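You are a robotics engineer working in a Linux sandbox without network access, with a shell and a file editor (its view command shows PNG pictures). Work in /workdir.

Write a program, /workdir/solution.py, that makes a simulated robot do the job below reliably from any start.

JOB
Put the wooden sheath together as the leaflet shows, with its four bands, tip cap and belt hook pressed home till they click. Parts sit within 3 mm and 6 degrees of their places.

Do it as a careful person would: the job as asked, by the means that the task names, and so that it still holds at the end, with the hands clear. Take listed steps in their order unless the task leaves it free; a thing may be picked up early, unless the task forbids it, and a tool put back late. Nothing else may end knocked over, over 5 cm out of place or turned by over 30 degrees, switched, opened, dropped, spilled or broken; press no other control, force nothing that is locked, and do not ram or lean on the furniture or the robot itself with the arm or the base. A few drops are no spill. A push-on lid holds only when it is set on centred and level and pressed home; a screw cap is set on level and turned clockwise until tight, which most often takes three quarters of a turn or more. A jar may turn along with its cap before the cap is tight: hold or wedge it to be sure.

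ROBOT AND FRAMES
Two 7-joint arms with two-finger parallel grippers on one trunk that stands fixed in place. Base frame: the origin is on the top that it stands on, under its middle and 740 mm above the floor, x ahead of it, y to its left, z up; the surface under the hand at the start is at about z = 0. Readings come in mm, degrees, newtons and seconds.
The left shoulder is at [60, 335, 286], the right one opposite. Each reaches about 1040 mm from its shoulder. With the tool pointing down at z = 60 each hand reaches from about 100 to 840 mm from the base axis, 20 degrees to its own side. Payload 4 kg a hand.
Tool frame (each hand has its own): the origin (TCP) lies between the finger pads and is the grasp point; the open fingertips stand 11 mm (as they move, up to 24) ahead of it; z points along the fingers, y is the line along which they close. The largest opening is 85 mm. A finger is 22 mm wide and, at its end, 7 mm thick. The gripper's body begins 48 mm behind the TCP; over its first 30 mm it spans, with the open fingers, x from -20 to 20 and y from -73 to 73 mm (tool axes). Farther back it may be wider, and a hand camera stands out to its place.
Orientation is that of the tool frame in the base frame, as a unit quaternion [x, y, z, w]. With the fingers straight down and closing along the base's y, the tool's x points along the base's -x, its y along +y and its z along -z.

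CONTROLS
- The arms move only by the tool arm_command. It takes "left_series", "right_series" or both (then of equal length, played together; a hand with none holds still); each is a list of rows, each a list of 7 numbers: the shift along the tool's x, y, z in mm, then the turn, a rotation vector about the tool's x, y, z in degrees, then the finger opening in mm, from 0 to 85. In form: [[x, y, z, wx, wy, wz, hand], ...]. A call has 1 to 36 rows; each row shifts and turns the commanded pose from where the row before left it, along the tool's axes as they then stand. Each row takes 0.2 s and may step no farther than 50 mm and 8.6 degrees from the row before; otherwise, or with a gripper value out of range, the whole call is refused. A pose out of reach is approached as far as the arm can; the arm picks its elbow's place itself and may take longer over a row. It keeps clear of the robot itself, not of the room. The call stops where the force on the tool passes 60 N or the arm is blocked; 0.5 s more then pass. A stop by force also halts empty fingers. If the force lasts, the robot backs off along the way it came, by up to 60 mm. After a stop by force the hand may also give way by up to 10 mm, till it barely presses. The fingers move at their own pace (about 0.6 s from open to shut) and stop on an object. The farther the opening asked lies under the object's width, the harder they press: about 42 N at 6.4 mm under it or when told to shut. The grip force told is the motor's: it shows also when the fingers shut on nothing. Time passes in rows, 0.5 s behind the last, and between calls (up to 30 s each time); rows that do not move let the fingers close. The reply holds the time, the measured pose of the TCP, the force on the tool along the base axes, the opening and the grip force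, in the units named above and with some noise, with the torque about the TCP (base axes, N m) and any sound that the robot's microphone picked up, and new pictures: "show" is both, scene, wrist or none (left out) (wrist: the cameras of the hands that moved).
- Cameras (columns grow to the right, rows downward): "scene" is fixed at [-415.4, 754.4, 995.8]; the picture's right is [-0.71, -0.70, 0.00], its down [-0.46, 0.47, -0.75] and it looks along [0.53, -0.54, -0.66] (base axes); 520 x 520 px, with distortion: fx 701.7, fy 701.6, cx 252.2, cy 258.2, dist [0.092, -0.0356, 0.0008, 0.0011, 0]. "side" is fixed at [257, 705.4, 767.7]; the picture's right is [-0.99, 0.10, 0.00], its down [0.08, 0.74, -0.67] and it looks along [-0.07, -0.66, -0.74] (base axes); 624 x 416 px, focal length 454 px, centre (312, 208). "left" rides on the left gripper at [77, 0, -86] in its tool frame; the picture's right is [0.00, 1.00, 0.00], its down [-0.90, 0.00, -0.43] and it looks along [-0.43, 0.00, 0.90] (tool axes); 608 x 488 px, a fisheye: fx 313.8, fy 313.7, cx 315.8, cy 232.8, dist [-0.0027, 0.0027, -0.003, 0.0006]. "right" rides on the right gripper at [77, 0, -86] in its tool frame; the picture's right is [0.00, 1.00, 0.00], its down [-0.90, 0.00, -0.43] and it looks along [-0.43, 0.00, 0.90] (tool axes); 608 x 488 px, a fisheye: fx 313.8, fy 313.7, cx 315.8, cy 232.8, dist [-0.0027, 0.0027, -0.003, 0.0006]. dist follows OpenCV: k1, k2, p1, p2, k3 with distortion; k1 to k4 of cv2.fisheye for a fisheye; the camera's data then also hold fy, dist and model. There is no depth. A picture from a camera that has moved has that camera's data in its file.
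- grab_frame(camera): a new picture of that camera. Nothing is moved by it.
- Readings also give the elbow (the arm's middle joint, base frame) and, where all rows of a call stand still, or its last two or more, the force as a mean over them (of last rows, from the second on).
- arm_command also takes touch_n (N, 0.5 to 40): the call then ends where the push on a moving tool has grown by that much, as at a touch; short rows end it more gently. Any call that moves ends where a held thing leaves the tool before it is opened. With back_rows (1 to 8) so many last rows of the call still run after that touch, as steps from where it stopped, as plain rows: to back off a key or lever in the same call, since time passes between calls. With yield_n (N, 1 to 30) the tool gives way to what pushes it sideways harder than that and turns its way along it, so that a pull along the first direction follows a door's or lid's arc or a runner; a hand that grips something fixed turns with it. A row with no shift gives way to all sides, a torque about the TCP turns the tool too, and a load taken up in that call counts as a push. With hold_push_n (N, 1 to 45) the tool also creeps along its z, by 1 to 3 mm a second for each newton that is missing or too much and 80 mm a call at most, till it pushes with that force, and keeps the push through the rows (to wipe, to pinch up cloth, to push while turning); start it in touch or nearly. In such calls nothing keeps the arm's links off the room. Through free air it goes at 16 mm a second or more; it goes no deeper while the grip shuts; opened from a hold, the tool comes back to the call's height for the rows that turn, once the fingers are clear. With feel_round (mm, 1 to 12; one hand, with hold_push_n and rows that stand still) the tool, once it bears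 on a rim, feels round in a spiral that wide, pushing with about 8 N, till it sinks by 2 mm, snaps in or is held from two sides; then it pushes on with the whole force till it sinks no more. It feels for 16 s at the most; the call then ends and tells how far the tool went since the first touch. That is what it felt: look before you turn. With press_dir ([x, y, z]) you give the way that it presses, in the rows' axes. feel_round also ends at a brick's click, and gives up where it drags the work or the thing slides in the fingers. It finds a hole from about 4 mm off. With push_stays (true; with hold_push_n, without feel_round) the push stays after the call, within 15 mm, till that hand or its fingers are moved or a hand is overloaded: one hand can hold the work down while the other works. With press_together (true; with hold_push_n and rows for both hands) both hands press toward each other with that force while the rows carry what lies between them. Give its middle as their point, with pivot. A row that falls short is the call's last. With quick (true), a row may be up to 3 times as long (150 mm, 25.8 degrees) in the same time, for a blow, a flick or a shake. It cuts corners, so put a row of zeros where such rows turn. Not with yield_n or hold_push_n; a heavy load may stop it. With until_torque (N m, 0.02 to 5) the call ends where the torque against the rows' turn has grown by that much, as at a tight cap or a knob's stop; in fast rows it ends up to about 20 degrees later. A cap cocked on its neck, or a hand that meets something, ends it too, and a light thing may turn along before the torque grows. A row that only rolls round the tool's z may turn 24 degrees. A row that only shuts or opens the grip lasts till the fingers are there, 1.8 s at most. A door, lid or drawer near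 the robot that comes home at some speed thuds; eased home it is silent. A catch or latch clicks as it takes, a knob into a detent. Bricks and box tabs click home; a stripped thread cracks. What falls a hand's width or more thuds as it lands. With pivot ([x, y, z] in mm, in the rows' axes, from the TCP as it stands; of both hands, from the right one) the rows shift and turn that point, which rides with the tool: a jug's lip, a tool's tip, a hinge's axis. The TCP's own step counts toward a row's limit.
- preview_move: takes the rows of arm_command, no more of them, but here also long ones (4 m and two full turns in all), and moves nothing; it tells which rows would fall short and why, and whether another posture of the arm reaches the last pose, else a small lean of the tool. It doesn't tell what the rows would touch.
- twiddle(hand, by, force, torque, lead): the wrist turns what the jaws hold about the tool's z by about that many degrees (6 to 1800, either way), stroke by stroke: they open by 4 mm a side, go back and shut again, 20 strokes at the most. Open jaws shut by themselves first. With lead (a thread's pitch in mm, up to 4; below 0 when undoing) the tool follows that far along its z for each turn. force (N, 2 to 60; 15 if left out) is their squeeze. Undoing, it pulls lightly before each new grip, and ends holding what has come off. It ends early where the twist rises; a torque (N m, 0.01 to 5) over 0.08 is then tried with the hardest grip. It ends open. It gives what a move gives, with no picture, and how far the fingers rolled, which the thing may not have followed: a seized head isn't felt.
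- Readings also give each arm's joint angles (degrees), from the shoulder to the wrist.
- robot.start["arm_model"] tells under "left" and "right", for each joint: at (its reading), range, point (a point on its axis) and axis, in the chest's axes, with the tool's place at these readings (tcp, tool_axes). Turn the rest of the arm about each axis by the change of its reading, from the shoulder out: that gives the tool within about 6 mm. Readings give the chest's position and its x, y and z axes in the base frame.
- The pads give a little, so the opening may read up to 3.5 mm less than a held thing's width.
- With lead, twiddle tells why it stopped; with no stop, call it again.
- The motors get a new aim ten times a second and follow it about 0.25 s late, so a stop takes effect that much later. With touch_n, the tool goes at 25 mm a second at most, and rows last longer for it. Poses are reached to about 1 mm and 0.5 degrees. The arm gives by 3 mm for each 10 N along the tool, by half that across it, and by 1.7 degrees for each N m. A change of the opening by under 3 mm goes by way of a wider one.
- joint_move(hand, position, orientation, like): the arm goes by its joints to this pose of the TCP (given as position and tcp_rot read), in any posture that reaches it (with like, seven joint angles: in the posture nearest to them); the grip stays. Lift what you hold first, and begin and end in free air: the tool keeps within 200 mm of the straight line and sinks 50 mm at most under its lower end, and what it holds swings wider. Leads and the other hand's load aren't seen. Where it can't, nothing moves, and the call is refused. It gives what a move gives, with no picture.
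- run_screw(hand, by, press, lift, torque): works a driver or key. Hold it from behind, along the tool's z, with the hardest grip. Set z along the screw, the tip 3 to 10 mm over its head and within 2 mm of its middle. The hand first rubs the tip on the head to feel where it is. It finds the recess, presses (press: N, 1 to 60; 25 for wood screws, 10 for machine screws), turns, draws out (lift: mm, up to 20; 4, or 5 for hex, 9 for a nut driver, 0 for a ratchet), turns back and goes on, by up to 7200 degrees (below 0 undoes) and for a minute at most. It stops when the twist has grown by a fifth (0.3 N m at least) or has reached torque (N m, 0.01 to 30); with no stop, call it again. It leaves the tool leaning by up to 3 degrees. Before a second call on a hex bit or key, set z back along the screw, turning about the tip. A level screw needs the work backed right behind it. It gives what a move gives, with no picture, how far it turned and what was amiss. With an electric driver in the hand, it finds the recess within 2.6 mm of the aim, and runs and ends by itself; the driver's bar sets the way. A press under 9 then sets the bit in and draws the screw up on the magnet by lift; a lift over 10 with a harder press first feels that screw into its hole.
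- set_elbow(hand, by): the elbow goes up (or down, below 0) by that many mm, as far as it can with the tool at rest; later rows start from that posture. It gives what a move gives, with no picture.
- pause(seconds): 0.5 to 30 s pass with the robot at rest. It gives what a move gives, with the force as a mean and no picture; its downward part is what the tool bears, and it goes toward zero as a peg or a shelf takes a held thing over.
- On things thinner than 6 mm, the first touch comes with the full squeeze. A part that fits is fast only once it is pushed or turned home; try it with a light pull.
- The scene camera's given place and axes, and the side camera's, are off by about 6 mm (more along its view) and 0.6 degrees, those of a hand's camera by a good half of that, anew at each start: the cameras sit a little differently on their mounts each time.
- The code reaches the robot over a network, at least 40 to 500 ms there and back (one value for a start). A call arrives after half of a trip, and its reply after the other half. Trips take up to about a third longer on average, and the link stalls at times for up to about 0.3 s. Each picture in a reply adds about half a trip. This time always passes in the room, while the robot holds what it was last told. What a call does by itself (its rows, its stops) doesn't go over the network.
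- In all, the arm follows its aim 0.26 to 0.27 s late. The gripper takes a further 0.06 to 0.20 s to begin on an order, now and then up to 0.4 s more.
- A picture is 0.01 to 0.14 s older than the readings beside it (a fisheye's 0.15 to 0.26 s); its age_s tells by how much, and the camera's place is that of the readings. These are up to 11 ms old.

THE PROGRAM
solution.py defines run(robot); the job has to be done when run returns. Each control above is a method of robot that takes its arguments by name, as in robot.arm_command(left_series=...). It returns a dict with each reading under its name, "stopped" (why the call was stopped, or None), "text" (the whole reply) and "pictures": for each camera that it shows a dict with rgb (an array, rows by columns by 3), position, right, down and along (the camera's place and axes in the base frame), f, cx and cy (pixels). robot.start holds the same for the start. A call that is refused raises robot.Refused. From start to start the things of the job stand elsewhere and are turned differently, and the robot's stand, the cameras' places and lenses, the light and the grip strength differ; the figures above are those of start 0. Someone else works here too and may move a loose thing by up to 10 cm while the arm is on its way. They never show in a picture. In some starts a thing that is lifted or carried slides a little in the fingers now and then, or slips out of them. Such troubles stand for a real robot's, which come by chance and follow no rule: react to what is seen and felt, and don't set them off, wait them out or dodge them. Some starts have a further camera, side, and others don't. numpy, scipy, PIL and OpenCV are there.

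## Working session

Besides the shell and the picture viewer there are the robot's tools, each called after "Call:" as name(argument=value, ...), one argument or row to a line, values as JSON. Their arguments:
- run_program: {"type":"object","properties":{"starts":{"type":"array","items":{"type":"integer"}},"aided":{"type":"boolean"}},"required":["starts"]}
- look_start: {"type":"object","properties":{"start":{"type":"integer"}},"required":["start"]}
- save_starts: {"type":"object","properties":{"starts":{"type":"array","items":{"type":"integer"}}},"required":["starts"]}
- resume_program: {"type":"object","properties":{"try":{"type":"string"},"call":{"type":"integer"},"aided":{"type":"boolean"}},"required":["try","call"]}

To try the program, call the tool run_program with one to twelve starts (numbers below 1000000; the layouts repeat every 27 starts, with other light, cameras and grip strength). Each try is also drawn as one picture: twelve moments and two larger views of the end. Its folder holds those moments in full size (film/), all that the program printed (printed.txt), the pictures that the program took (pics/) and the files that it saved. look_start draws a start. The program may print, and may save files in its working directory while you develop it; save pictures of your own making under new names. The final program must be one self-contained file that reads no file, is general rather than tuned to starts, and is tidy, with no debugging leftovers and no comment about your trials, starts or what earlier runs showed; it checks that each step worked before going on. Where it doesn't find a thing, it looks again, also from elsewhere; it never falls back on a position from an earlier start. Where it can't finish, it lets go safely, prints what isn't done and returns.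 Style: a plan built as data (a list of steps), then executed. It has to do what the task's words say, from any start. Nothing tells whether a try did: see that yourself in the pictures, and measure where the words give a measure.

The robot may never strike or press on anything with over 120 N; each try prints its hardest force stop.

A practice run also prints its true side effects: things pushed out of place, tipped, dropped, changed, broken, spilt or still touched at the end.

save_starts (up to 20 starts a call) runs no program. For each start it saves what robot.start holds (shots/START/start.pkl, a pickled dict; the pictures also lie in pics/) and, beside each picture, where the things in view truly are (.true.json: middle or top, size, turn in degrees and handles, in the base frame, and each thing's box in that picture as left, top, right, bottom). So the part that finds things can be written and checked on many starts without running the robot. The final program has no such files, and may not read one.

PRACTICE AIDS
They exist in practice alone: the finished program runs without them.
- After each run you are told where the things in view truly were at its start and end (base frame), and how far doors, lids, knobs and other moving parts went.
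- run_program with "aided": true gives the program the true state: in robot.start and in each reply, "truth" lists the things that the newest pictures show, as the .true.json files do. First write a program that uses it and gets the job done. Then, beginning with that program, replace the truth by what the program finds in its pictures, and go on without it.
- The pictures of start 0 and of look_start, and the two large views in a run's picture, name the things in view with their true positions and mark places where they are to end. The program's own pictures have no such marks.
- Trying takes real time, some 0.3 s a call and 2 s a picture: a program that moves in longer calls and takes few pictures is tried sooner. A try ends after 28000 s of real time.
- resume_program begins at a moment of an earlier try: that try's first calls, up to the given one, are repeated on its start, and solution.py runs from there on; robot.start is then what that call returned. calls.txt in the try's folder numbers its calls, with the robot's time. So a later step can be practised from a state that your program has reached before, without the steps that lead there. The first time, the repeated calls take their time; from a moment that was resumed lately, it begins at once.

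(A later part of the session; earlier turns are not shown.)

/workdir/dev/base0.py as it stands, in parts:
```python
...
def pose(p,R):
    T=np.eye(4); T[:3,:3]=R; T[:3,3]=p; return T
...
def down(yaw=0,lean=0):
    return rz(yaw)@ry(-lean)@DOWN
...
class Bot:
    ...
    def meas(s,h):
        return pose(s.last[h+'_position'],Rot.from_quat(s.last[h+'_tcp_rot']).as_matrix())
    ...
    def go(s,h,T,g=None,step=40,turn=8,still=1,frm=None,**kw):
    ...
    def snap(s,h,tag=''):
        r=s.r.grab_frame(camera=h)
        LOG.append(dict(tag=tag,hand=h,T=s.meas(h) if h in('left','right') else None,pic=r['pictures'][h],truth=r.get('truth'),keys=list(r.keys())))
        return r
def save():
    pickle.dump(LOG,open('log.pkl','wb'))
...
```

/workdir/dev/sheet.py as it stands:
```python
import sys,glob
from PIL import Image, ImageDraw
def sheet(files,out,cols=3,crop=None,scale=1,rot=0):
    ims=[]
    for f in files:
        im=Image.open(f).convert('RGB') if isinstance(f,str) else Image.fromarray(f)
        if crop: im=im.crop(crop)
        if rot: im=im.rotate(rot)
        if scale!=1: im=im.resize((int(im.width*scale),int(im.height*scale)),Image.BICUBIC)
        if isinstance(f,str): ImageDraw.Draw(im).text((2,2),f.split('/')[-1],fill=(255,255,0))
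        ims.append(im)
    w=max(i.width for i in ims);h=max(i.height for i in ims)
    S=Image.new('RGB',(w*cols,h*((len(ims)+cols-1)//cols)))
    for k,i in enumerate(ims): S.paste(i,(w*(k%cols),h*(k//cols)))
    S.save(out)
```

View /workdir/pics/a.png

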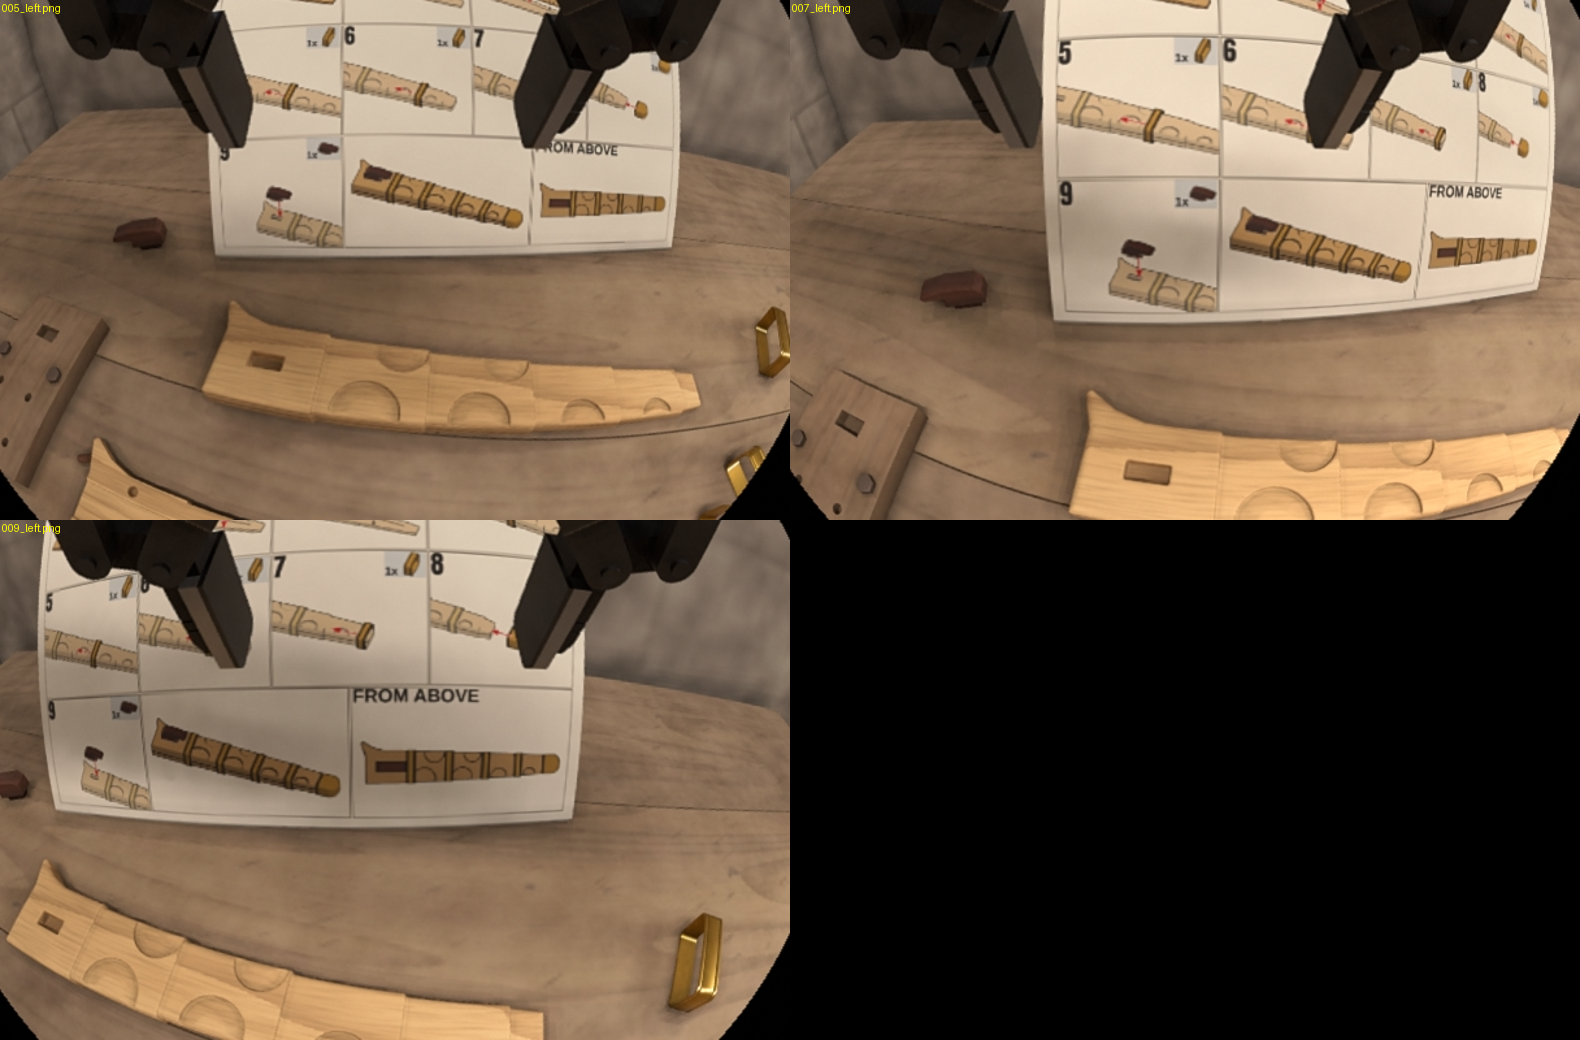

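View /workdir/pics/b.png

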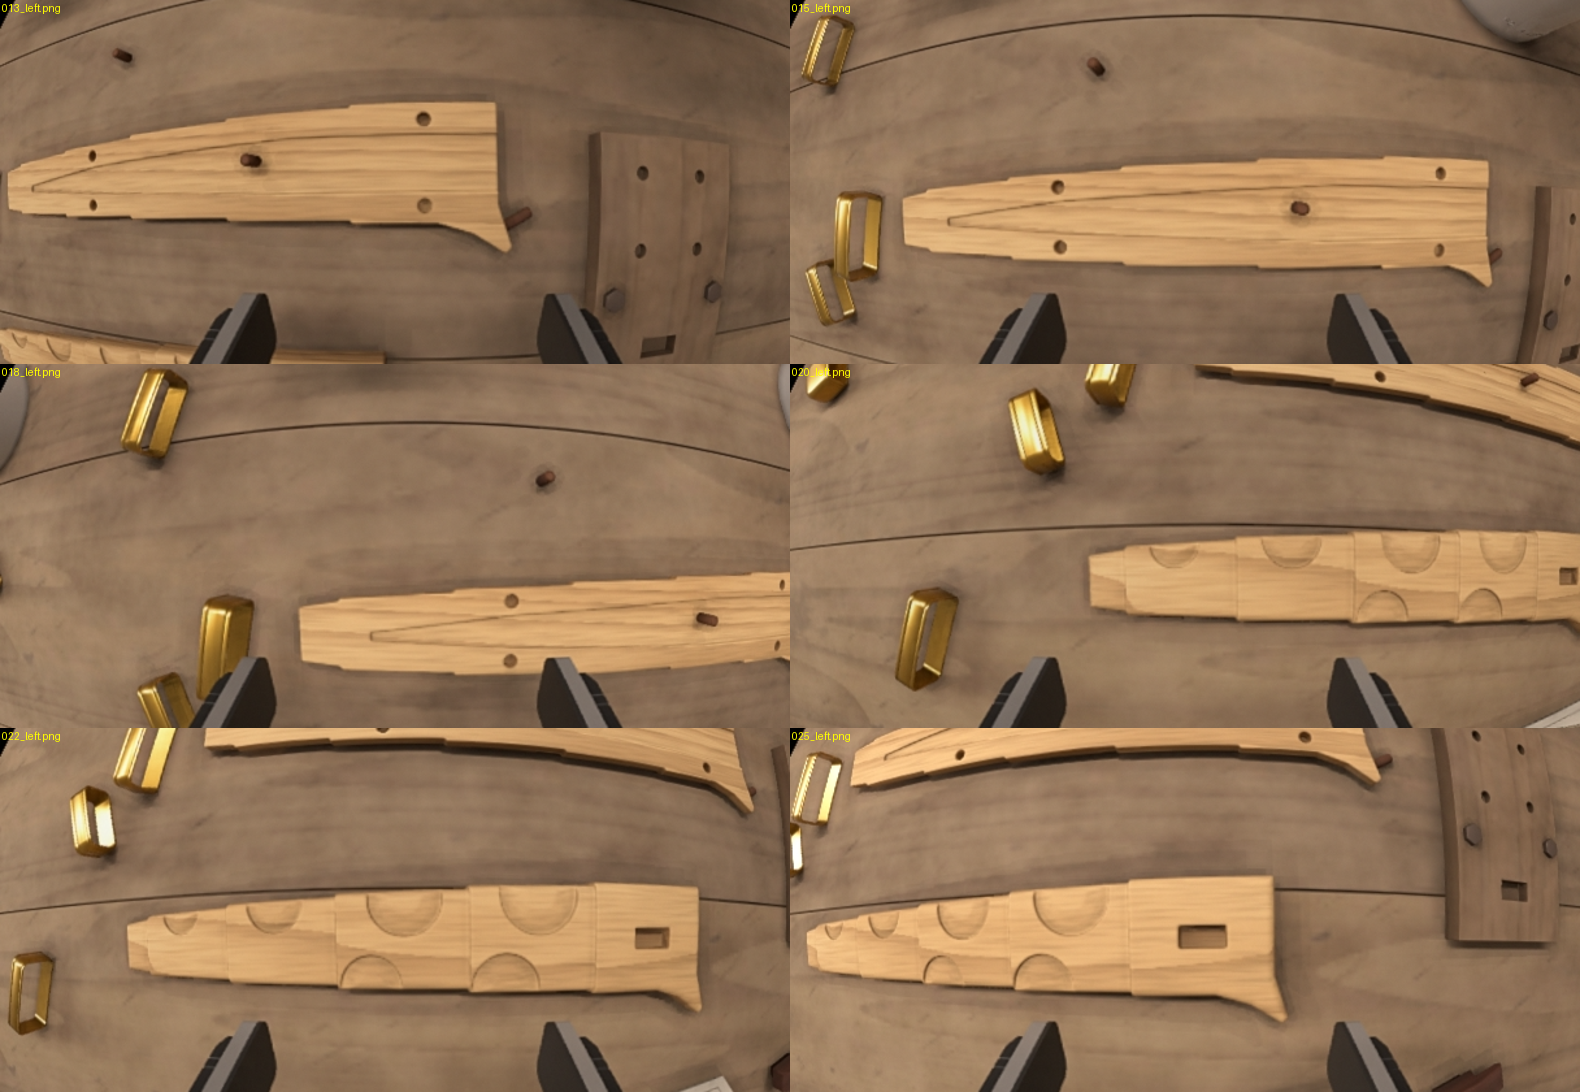

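```bash
cd /workdir; python3 -c "
import sys,glob; sys.path.insert(0,'dev')
from sheet import *
f=sorted(glob.glob('runs/004_start0/pics/*.png')); f=[x for x in f if '000_' not in x]; print(len(f))
sheet(f[9:13]+f[14:18],'pics/a.png',4,(240,160,400,300),2.5)
im=Image.open(f[2]).rotate(180); im.crop((100,200,450,350)).resize((1400,600),Image.BICUBIC).save('pics/b.png')
im=Image.open(f[1]).rotate(180); im.crop((200,200,550,350)).resize((1400,600),Image.BICUBIC).save('pics/c.png')
sheet(['pics/b.png','pics/c.png'],'pics/b.png',1)
"
```

```text
20
```

View /workdir/pics/a.png

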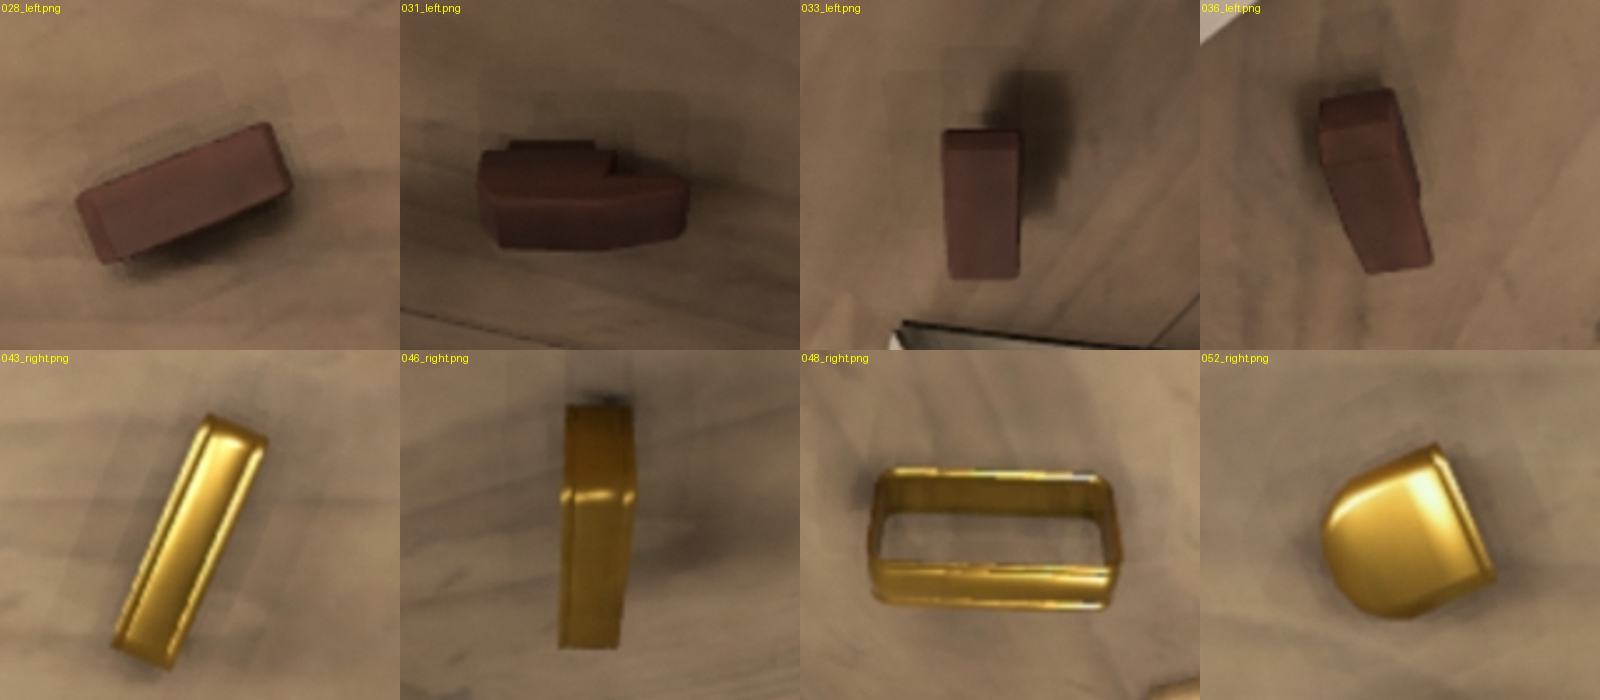

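View /workdir/pics/b.png

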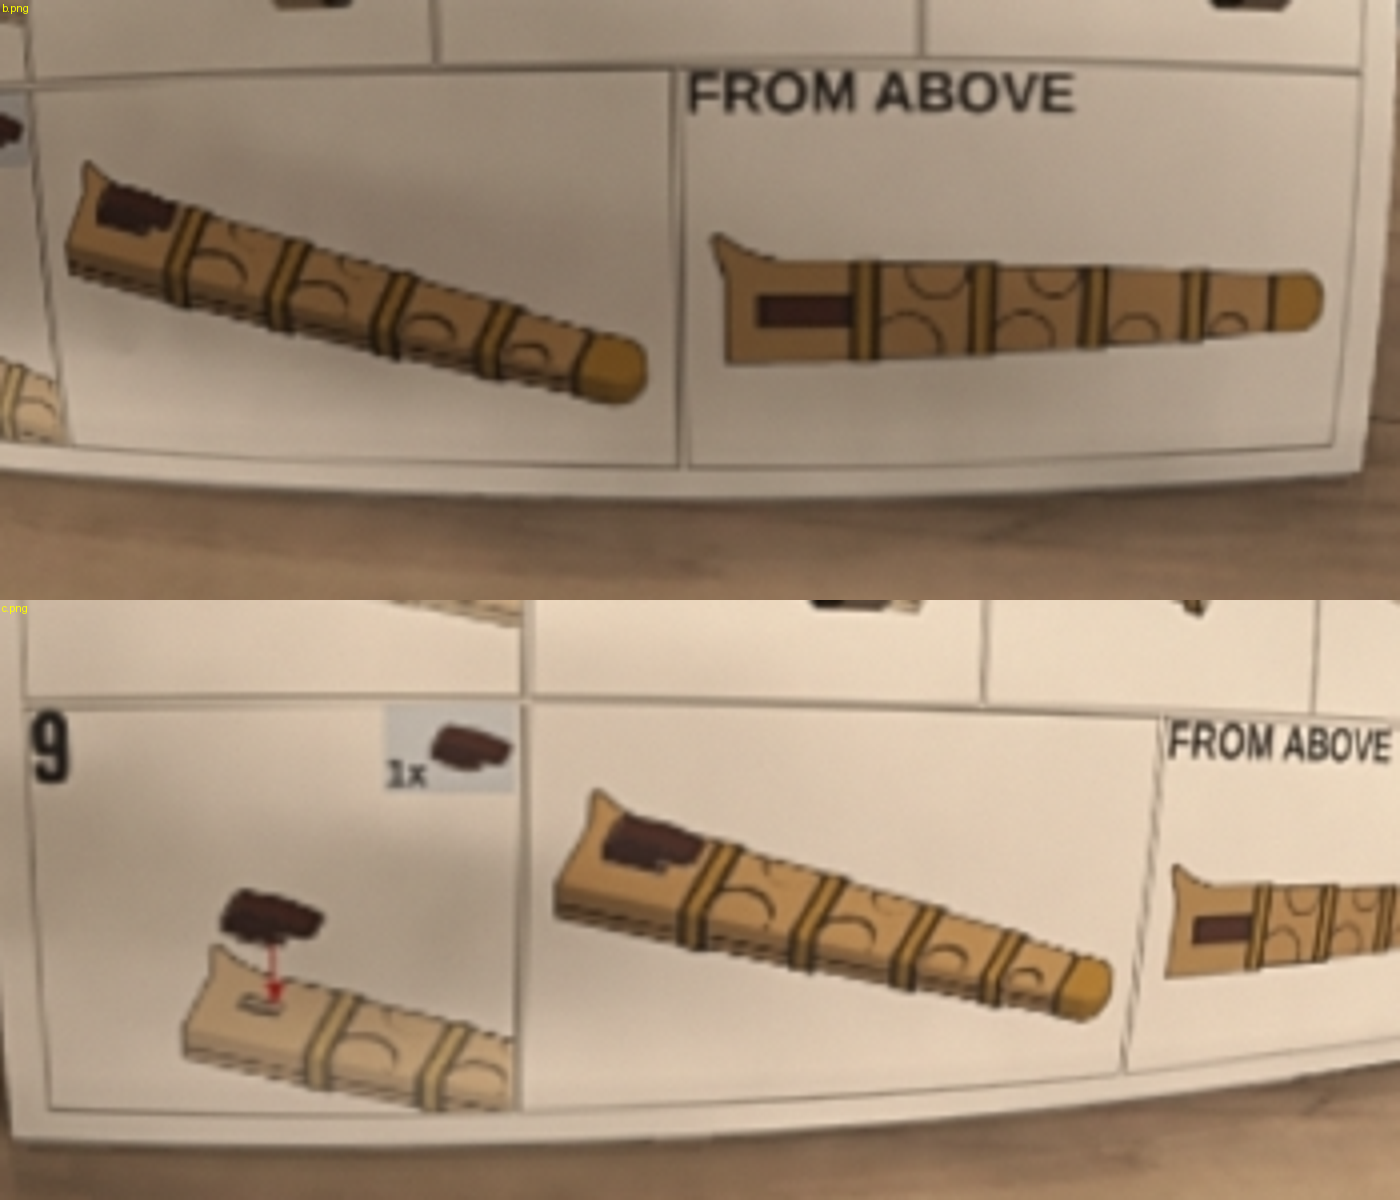

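```bash
cd /workdir; cat > dev/cam0.py <<'E'
import numpy as np, cv2, pickle
from scipy.spatial.transform import Rotation as Rot
from scipy.optimize import least_squares
class Cam:
    def __init__(s,pic,off=np.zeros(6)):
        s.pic=pic; s.rgb=pic['rgb']
        R=np.stack([pic['right'],pic['down'],pic['along']],1); u,_,vt=np.linalg.svd(R); s.R0=u@vt; s.p0=np.array(pic['position'],float)
        s.set(off)
    def set(s,off):
        s.p=s.p0+s.R0@off[:3]; s.R=s.R0@Rot.from_rotvec(off[3:],degrees=True).as_matrix(); return s
    def proj(s,P):
        q=(np.asarray(P,float)-s.p)@s.R; r=np.hypot(q[...,0],q[...,1]); t=np.arctan2(r,q[...,2]); k=s.pic['dist']; t2=t*t
        d=t*(1+t2*(k[0]+t2*(k[1]+t2*(k[2]+t2*k[3]))))/np.maximum(r,1e-9)
        return np.stack([s.pic['f']*d*q[...,0]+s.pic['cx'],s.pic['fy']*d*q[...,1]+s.pic['cy']],-1)
    def ray(s,uv):
        uv=np.asarray(uv,float); x=(uv[...,0]-s.pic['cx'])/s.pic['f']; y=(uv[...,1]-s.pic['cy'])/s.pic['fy']; d=np.hypot(x,y); t=d.copy(); k=s.pic['dist']
        for _ in range(4):
            t2=t*t; t=d/(1+t2*(k[0]+t2*(k[1]+t2*(k[2]+t2*k[3]))))
        a=np.sin(t)/np.maximum(d,1e-9)
        return np.stack([a*x,a*y,np.cos(t)],-1)@s.R.T
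    def plane(s,uv,z):
        r=s.ray(uv); return s.p+r*((z-s.p[2])/r[...,2])[...,None]
    def ortho(s,O,X,Y,w,h,res):
        gx,gy=np.meshgrid(np.arange(w)*res,np.arange(h)*res)
        uv=s.proj(np.array(O)+gx[...,None]*np.array(X)+gy[...,None]*np.array(Y)).astype(np.float32)
        return cv2.remap(s.rgb,uv[...,0],uv[...,1],cv2.INTER_CUBIC)
E
cat > dev/ba0.py <<'E'
import sys; sys.path.insert(0,'dev')
from cam0 import *
L=pickle.load(open('runs/004_start0/log.pkl','rb'))
print(L[3]['pic']['position'],L[3]['pic']['right'],L[3]['pic']['age_s'],L[3]['T'])
cams=[Cam(l['pic']) for l in L if l['hand']=='left']
# holes of back in views 3,4,5
def blob(c,uv,r=9):
    g=c.rgb.astype(float).sum(2); u,v=map(int,map(round,uv)); p=g[v-r:v+r+1,u-r:u+r+1]
    p=cv2.resize(p,None,fx=8,fy=8,interpolation=cv2.INTER_CUBIC); bg=np.median(p); m=(p<bg*0.85).astype(np.uint8)
    n,lab,st,ce=cv2.connectedComponentsWithStats(m); k=1+np.argmax(st[1:,4]); return (ce[k]+.5)/8-.5+[u-r,v-r]
obs={3:[(92,156),(93,204),(423,118),(424,205)],4:[(1057-790,187),(1060-790,247),(1440-790,173),(1439-790,250)],5:[(511,601-364),(510,661-364),None,None]}
O=[]
for i,o in obs.items():
    for k,uv in enumerate(o):
        if uv is None: continue
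        q=blob(cams[i],(uv[0]/1.3,uv[1]/1.3+60)); O.append((i,k,q)); print(i,k,q.round(2),cams[i].plane(q,11).round(1))
E
python3 dev/ba0.py
```

```text
[229.3 250.1 200.6] [-7.0e-04  1.0e+00  3.2e-03] 0.207 [[-9.40149337e-01 -1.62374670e-03 -3.40758842e-01  2.72800000e+02]
 [-2.31563876e-03  9.99996001e-01  1.62374670e-03  2.50000000e+02]
 [ 3.40754842e-01  2.31563876e-03 -9.40149337e-01  9.32000000e+01]
 [ 0.00000000e+00  0.00000000e+00  0.00000000e+00  1.00000000e+00]]
3 0 [ 70.61 179.4 ] [207.5  63.4  11. ]
3 1 [ 71.25 217.25] [236.5  63.6  11. ]
3 2 [325.42 150.99] [198.6 256.5  11. ]
3 3 [326.09 217.59] [239.2 256.9  11. ]
4 0 [205.48 203.38] [206.5  60.5  11. ]
4 1 [207.35 249.55] [235.7  60.9  11. ]
4 2 [500.26 192.87] [197.6 255.8  11. ]
4 3 [499.31 252.23] [238.5 256.9  11. ]
5 0 [393.23 241.83] [206.   59.1  11. ]
5 1 [392.26 288.09] [235.7  59.7  11. ]
```

```bash
cd /workdir; cat > dev/ba1.py <<'E'
import sys; sys.path.insert(0,'dev')
from cam0 import *
import itertools
L=pickle.load(open('runs/004_start0/log.pkl','rb'))
hand=sys.argv[1]
cams=[Cam(l['pic']) for l in L if l['hand']==hand]
# orthophotos on z=0, patch matching
def orth(c,off):
    c.set(off)
    gx,gy=np.meshgrid(np.arange(0,600,.75),np.arange(-550,550,.75),indexing='ij')
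    P=np.stack([gx,gy,0*gx],-1); uv=c.proj(P).astype(np.float32)
    g=cv2.GaussianBlur(np.log(c.rgb.astype(np.float32).sum(2)+10),(0,0),.7)
    m=np.ones(g.shape,np.uint8); m[275:]=0; m[c.rgb.sum(2)<60]=0; m=cv2.erode(m,np.ones((9,9),np.uint8),borderValue=0,borderType=cv2.BORDER_CONSTANT)
    o=cv2.remap(g,uv[...,0],uv[...,1],cv2.INTER_CUBIC); mm=cv2.remap(m,uv[...,0],uv[...,1],cv2.INTER_NEAREST)
    d=np.linalg.norm(P-c.p,axis=-1); mm[d*d/c.p[2]>420]=0
    rgb=cv2.remap(c.rgb,uv[...,0],uv[...,1],cv2.INTER_LINEAR).astype(float)
    return o-cv2.GaussianBlur(o,(0,0),5),mm,P
off=np.zeros(6)
for it in range(2):
    O=[orth(c,off) for c in cams]; M=[]
    h=24; S=12 if it==0 else 5
    for i,j in itertools.combinations(range(len(cams)),2):
        a,ma,P=O[i]; b,mb,_=O[j]; both=cv2.erode(ma&mb,np.ones((2*h+1,2*h+1),np.uint8))
        for x in range(h+S,a.shape[0]-h-S,32):
            for y in range(h+S,a.shape[1]-h-S,32):
                if not both[x,y]: continue
                t=a[x-h:x+h+1,y-h:y+h+1]
                if t.std()>0.045: continue
                r=cv2.matchTemplate(b[x-h-S:x+h+S+1,y-h-S:y+h+S+1],t,cv2.TM_CCOEFF_NORMED)
                k=np.unravel_index(r.argmax(),r.shape)
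                if r[k]<.6 or min(k)==0 or max(k)==2*S: continue
                q=r[k[0]-1:k[0]+2,k[1]-1:k[1]+2]
                g=np.array([q[2,1]-q[0,1],q[1,2]-q[1,0]])/2; H=np.array([[q[2,1]+q[0,1]-2*q[1,1],(q[2,2]+q[0,0]-q[0,2]-q[2,0])/4],[0,q[1,2]+q[1,0]-2*q[1,1]]]); H[1,0]=H[0,1]
                w,V=np.linalg.eigh(-H)
                if w[0]<=0.002: continue
                d=np.array(k)-S-np.linalg.solve(H,g)
                W=(V*np.sqrt(w)).T/np.sqrt(.1)
                M.append((i,j,cams[i].proj(P[x,y]),cams[j].proj(P[x,y]+[*(d*.75),0]),W))
    print(len(M))
    I=np.array([m[0] for m in M]);J=np.array([m[1] for m in M]);A=np.array([m[2] for m in M]);B=np.array([m[3] for m in M]);W=np.array([m[4] for m in M])
    def res(x,per=None):
        pa=np.zeros((len(M),3));pb=pa.copy()
        for k,c in enumerate(cams):
            c.set(x[:6]+(0 if per is None else per[k])); pa[I==k]=c.plane(A[I==k],x[6]); pb[J==k]=c.plane(B[J==k],x[6])
        return np.einsum('nij,nj->ni',W,(pa-pb)[:,:2]).ravel()
    s=least_squares(res,np.r_[off,0],loss='cauchy',f_scale=.2); off=s.x[:6]
    print(s.x.round(2),np.percentile(abs(s.fun),[50,75,90]).round(3), np.sqrt(np.diag(np.linalg.inv(s.jac.T@s.jac))).round(2))
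x0=s.x
s=least_squares(lambda x:np.r_[res(x[:7],x[7:].reshape(-1,6)),(x[7:].reshape(-1,6)*[.3,.3,.3,1,1,1]).ravel()],np.r_[x0,np.zeros(6*len(cams))],loss='cauchy',f_scale=.2)
print(s.x[:7].round(2),np.percentile(abs(s.fun),[50,75,90]).round(3)); print(s.x[7:].reshape(-1,6).round(2))
E
time python3 dev/ba1.py left;time python3 dev/ba1.py right
```

```text
276
[ 2.75  0.41 -1.54  0.64 -0.47  0.11  0.29] [0.232 0.472 0.827] [0.43 0.56 0.44 0.15 0.12 0.08 0.25]
259
[ 2.67  0.24 -1.71  0.58 -0.46  0.1   0.27] [0.22  0.441 0.733] [0.46 0.6  0.44 0.16 0.13 0.08 0.27]
[ 2.83 -0.33 -2.08  0.42 -0.52  0.12  0.75] [0.036 0.073 0.143]
[[ 0.01 -0.04  0.17  0.01 -0.01  0.01]
 [-0.22 -0.11  0.12  0.02  0.01  0.  ]
 [-0.02 -0.09 -0.3   0.06  0.    0.05]
 [ 0.07 -0.13  0.2   0.08 -0.07 -0.03]
 [-0.04 -0.12  0.17 -0.02  0.05  0.01]
 [ 0.13 -0.09  0.05  0.03  0.09  0.08]
 [ 0.    0.05 -0.04  0.02 -0.03 -0.01]
 [ 0.21  0.18 -0.05 -0.06 -0.07 -0.  ]
 [ 0.19  0.21 -0.25 -0.08 -0.13 -0.01]
 [ 0.    0.13  0.21  0.09 -0.04 -0.  ]
 [-0.49 -0.07  0.12 -0.05 -0.02  0.01]
 [-0.05  0.3  -0.11 -0.05  0.02 -0.04]
 [-0.06  0.19 -0.25 -0.2   0.08 -0.07]
 [ 0.11 -0.49 -0.08  0.06  0.14 -0.  ]]
190
[ 0.09 -0.53 15.23  0.12 -0.26  0.12  2.25] [0.119 0.218 0.379] [0.97 1.14 5.48 0.33 0.3  0.32 0.66]
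182
[-0.06 -0.46 12.06  0.15 -0.22  0.1   2.06] [0.119 0.233 0.362] [0.96 1.08 5.98 0.31 0.3  0.38 0.66]
[-9.9000e-01  1.0000e+00  1.7603e+02  1.5000e-01 -8.7000e-01  4.2000e-01
  1.7880e+01] [0.002 0.003 0.006]
[[-0.75  0.1  -0.59  0.   -0.01  0.  ]
 [ 0.18 -0.18  2.21  0.    0.   -0.  ]
 [ 0.21  0.03  0.15 -0.    0.   -0.  ]
 [ 4.26  2.3   3.24 -0.   -0.    0.  ]
 [-0.18  0.17  0.12 -0.   -0.    0.  ]
 [ 0.05 -1.11 -0.29  0.    0.   -0.  ]]
real	0m17.277s
user	0m16.535s
sys	0m3.370s

real	0m7.167s
user	0m8.330s
sys	0m1.158s
```

```bash
cd /workdir; cat > dev/m1.py <<'E'
import sys; sys.path.insert(0,'dev')
from cam0 import *
from PIL import Image, ImageDraw
L=pickle.load(open('runs/004_start0/log.pkl','rb'))
off=np.array([2.7,0.1,-1.6,0.55,-0.48,0.11])
cams=[Cam(l['pic'],off) for l in L if l['hand']=='left']
def grid(img,x0,y0,res,step=10):
    im=Image.fromarray(img); d=ImageDraw.Draw(im,'RGBA')
    for x in np.arange(np.ceil(x0/step)*step,x0+im.width*res,step):
        u=(x-x0)/res; d.line([(u,0),(u,im.height)],fill=(0,0,255,50)); d.text((u+1,0),'%d'%x,fill=(255,255,255))
    for y in np.arange(np.ceil(y0/step)*step,y0+im.height*res,step):
        v=(y-y0)/res; d.line([(0,v),(im.width,v)],fill=(0,0,255,50)); d.text((0,v),'%d'%y,fill=(255,255,255))
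    return np.array(im)
if __name__=='__main__':
    H={3:[(70.61,179.4),(71.25,217.25),(325.42,150.99),(326.09,217.59)],4:[(205.48,203.38),(207.35,249.55),(500.26,192.87),(499.31,252.23)],5:[(393.23,241.83),(392.26,288.09)]}
    for i,h in H.items(): print(cams[i].plane(np.array(h),11)[:,:2].round(2).tolist())
    h=cams[4].plane(np.array(H[4]),11); m=(h[2]+h[3])/2; t=(h[0]+h[1])/2; X=(t-m)/np.linalg.norm(t-m); Y=np.cross([0,0,1],X)
    print(X,m,np.linalg.norm(t-m))
    out=[]
    res=.125
    for i,x0 in((3,-40),(4,60),(5,140)):
        out.append(grid(cams[i].ortho(m+X*x0+Y*-35,X,Y,int(190/res),int((90 if i==3 else 70)/res),res),x0,-35,res))
    Image.fromarray(np.vstack(out)).save('pics/a.png')
E
python3 dev/m1.py
```

```text
[[204.69, 61.29], [234.24, 61.71], [196.44, 257.79], [237.37, 258.1]]
[[204.36, 60.8], [233.96, 61.27], [196.01, 257.44], [237.01, 258.19]]
[[204.37, 60.47], [234.12, 60.92]]
[ 0.01347243 -0.99990924  0.        ] [216.50768832 257.81591914  11.        ] 196.79911947128815
```

View /workdir/pics/a.png

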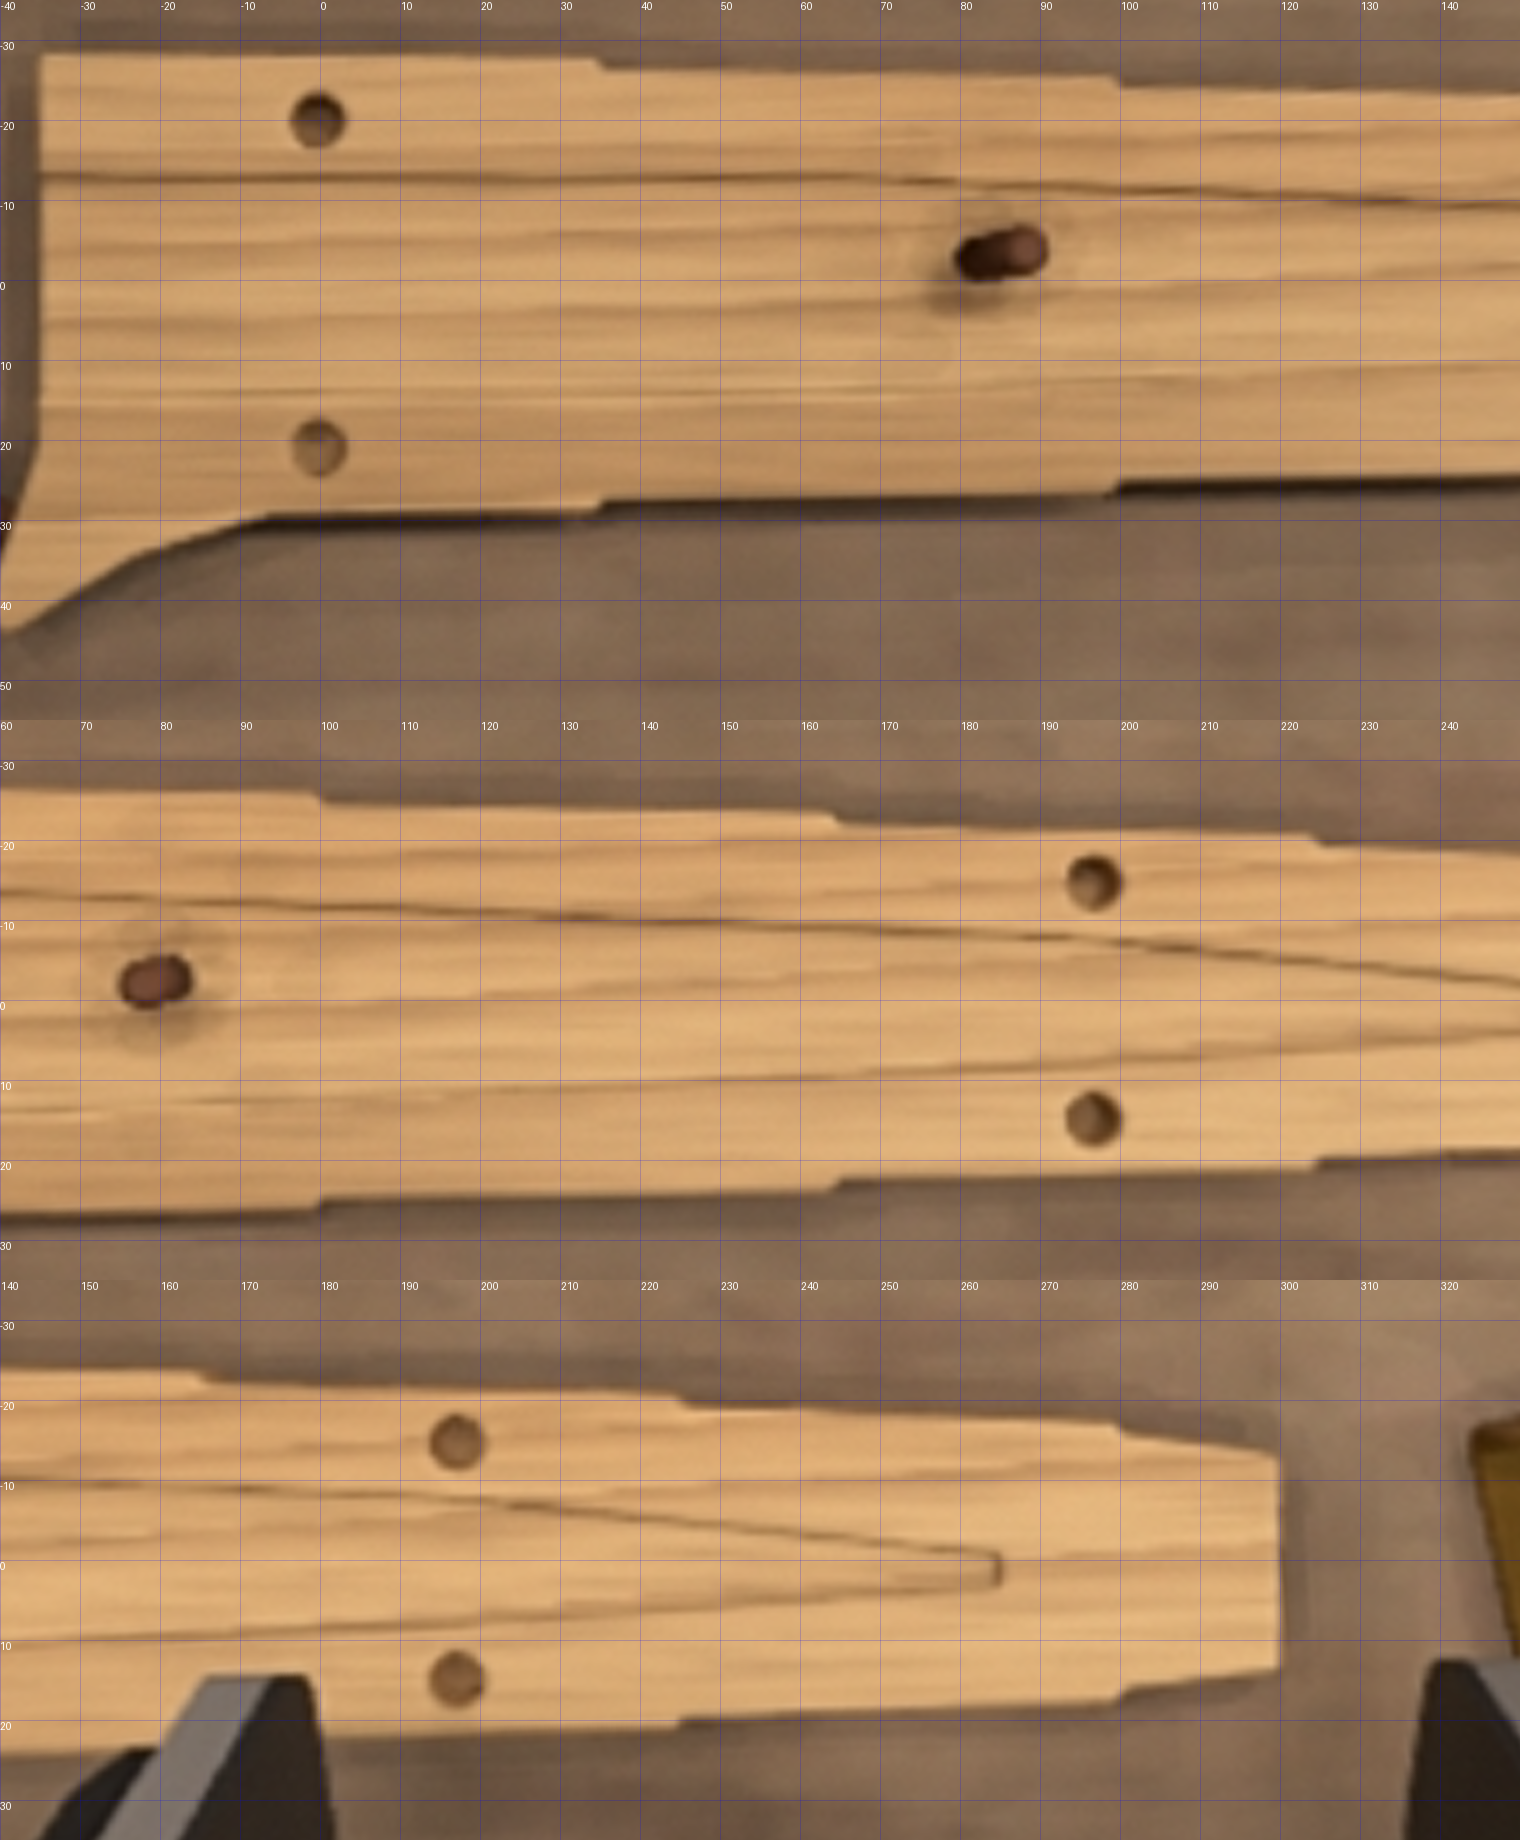

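```bash
cd /workdir; cat > dev/m2.py <<'E'
import sys; sys.path.insert(0,'dev')
from m1 import *
# find height of each section of front by patch correlation between views
X=np.array([np.cos(np.radians(-89.3)),np.sin(np.radians(-89.3)),0]); Y=np.cross([0,0,1],X)
m=np.array([353,75,0.])-X*164-Y*7.5
for x0,x1 in((3,18),(48,66),(73,100),(100,132),(138,165),(165,197),(203,230),(230,257),(263,290),(290,312),(317,333)):
    best=[]
    for z in np.arange(4,22,.25):
        ims=[]
        for i in (0,6,7,8):
            o=cams[i].ortho(m+X*x0+Y*-11+[0,0,z],X,Y,int((x1-x0)*2),44,.5).astype(np.float32).sum(2)
            o=o-cv2.GaussianBlur(o,(0,0),4); ims.append(o/np.linalg.norm(o))
        best.append((sum((ims[0]*k).sum() for k in ims[1:])/3,z))
    print(x0,x1,np.round(max(best),2))
out=[];res=.125
for i,x0,z in((8,-10,18),(7,70,15),(6,170,10)):
    out.append(grid(cams[i].ortho(m+X*x0+Y*-35+[0,0,z],X,Y,int(180/res),int((85 if i==8 else 68)/res),res),x0,-35,res))
Image.fromarray(np.vstack(out)).save('pics/a.png')
E
python3 dev/m2.py
```

```text
3 18 [ 0.18 16.75]
48 66 [ 0.84 19.5 ]
73 100 [ 0.72 17.75]
100 132 [ 0.72 18.  ]
138 165 [ 0.85 16.5 ]
165 197 [ 0.65 15.75]
203 230 [ 0.77 14.25]
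230 257 [ 0.56 14.  ]
263 290 [ 0.75 13.  ]
290 312 [ 0.52 12.5 ]
317 333 [ 0.47 10.  ]/workdir/dev/m2.py:12: RuntimeWarning: invalid value encountered in divide
  o=o-cv2.GaussianBlur(o,(0,0),4); ims.append(o/np.linalg.norm(o))
```

View /workdir/pics/a.png

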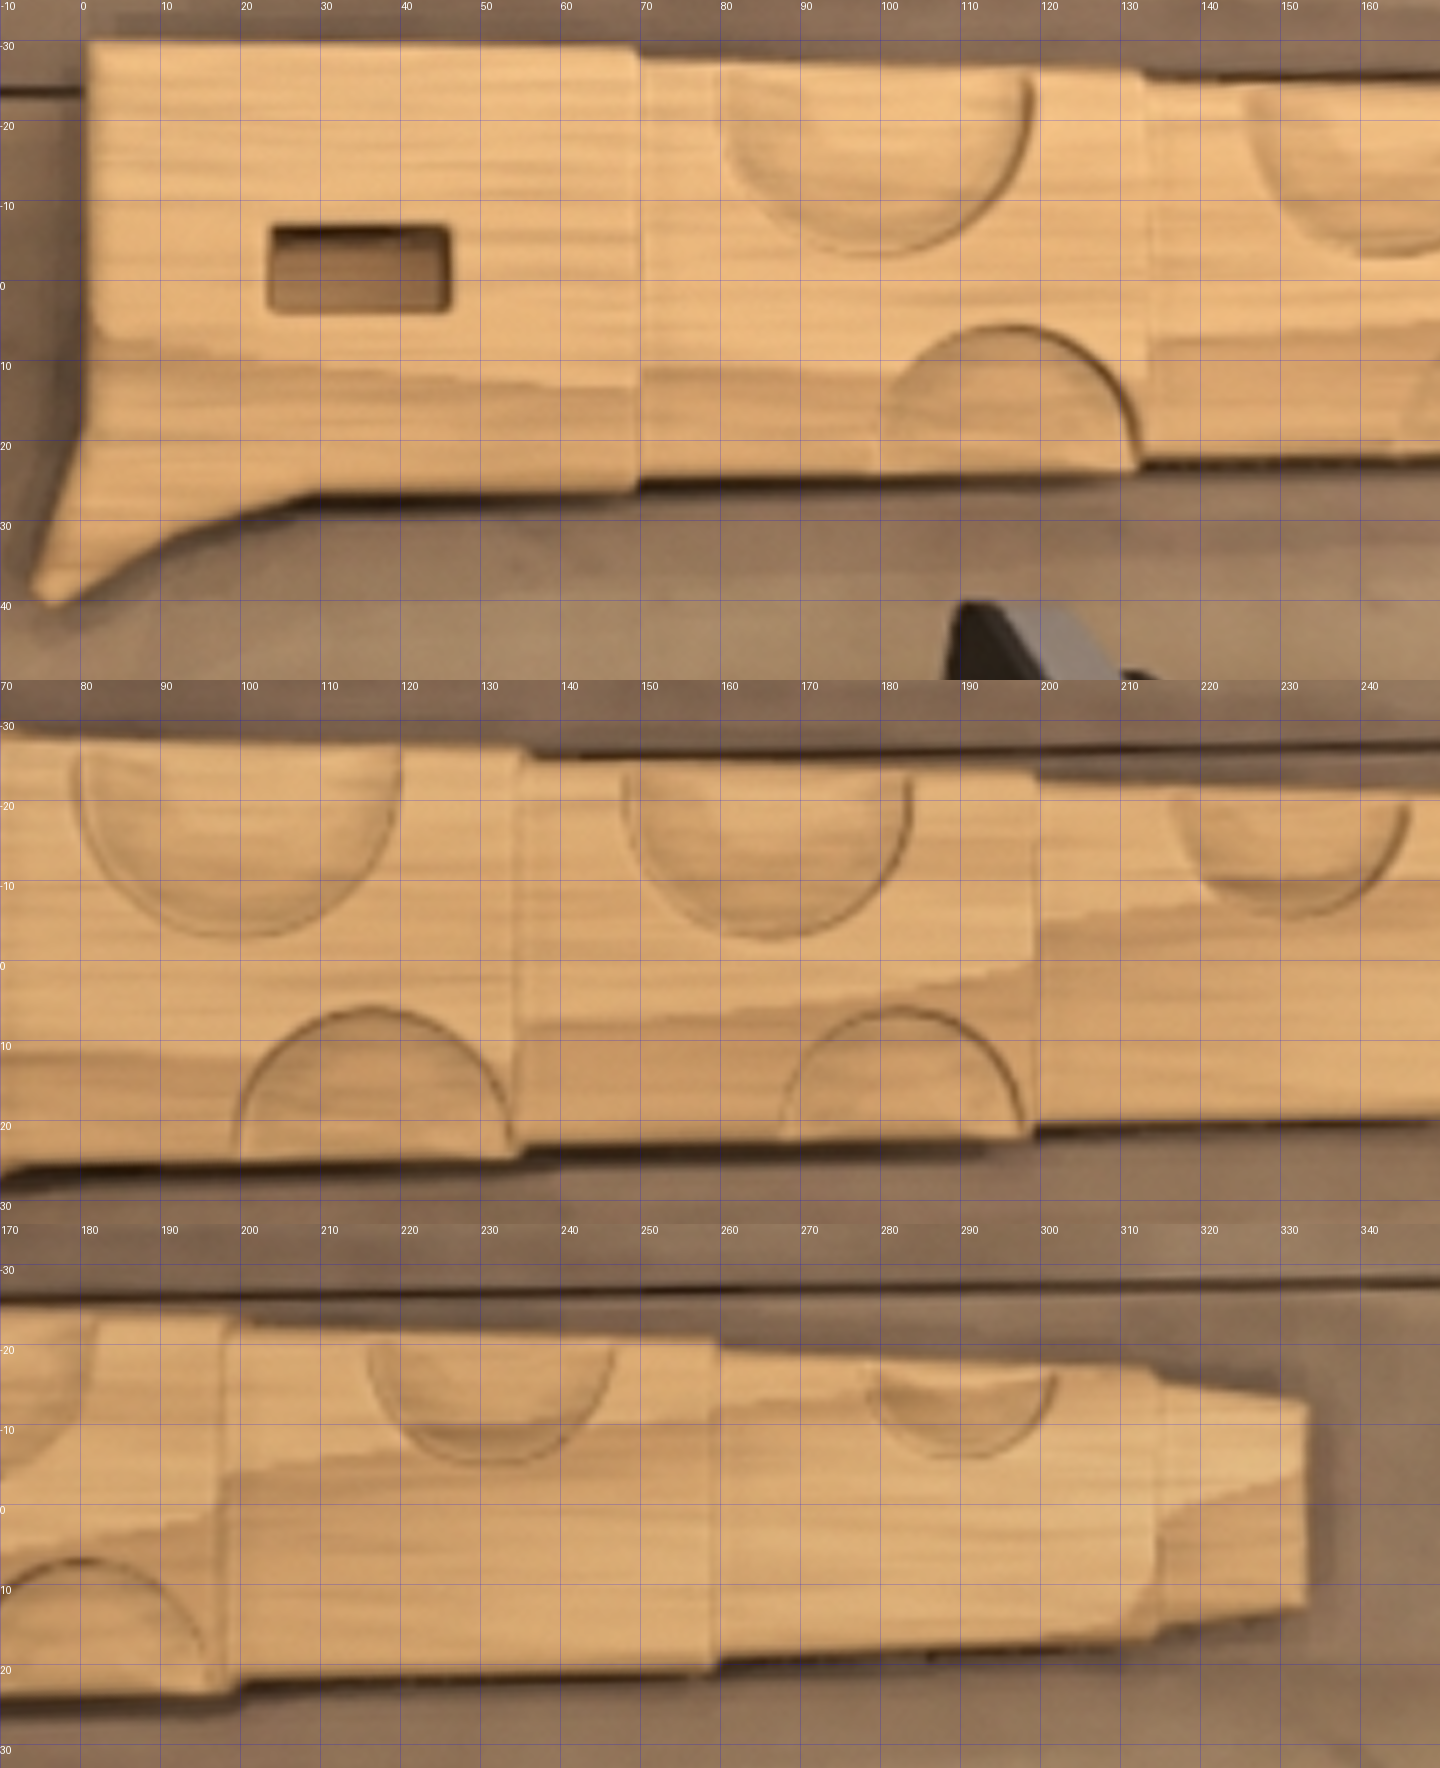

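```bash
cd /workdir; cat > dev/e2.py <<'E'
def fine(b,h,T,n=3,g=None):
    for i in range(n):
        b.go(h,T,g=g,still=2)
        M=b.meas(h)
        if np.linalg.norm(M[:3,3]-T[:3,3])<.25: break
def run(robot):
    b=Bot(robot); h='left'
    try:
        b.go('right',pose([350,-350,300],down(0)))
        b.go(h,pose([290,150,120],down(0)))
        for d in [.3]*5+[-.3]*5:
            r=robot.arm_command(left_series=[[d,0,0,0,0,0,85]]); print(d,r['left_position'],r['left_tcp_rot'],r['time'])
        for d in [0]*3:
            r=robot.arm_command(left_series=[[d,0,0,0,0,0,85]]); print(d,r['left_position'],r['left_tcp_rot'],r['time'])
        print(r['text'])
        b.last=r
        for g in (85,60,40,20,6,0):
            b.go(h,pose([120,330-180,40],down(0)),g=g,still=4)
            r=b.go(h,pose([120,150,0],down(0)),step=2,still=0,touch_n=3); 
            r=robot.pause(seconds=.5); b.last=r
            print('touch',g,r['left_position'],r['left_force'],r['left_gripper_width'])
            b.go(h,pose([120,150,40],down(0)))
            b.snap(h,'fingers%d'%g)
        print(r['text'])
        # peg at 145,79
        fine(b,h,pose([145,79,70],down(0)),g=20); b.snap(h,'over peg')
        fine(b,h,pose([145,79,24+9.5],down(0))); b.snap(h,'at peg')
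        b.go(h,b.meas(h),g=0,still=4); print(b.last['text']); b.snap(h,'grip')
        b.go(h,pose([145,79,70],down(0))); b.snap(h,'lift')
        H=[204.4,60.8]
        b.go(h,pose(H+[70],down(0)))
        fine(b,h,pose(H+[33.5+11+3],down(0))); b.snap(h,'over hole')
        for i in range(14):
            r=robot.arm_command(left_series=[[0,0,1,0,0,0,0],[0]*7,[0]*7]); print(r['left_position'],r['left_force'],r['stopped'],[l for l in r['text'].split('\n') if 'left' not in l and 'right' not in l and 'chest' not in l])
            if r['left_force'][2]>25: break
        b.last=r
        b.snap(h,'in')
        b.go(h,b.meas(h),g=20,still=3)
        b.go(h,pose(H+[80],down(0))); r=b.snap(h,'after'); print([t for t in r['truth'] if 'peg' in t['name']])
    finally: save()
E
cat dev/base0.py dev/e2.py > solution.py
```

```text
(no output)
```

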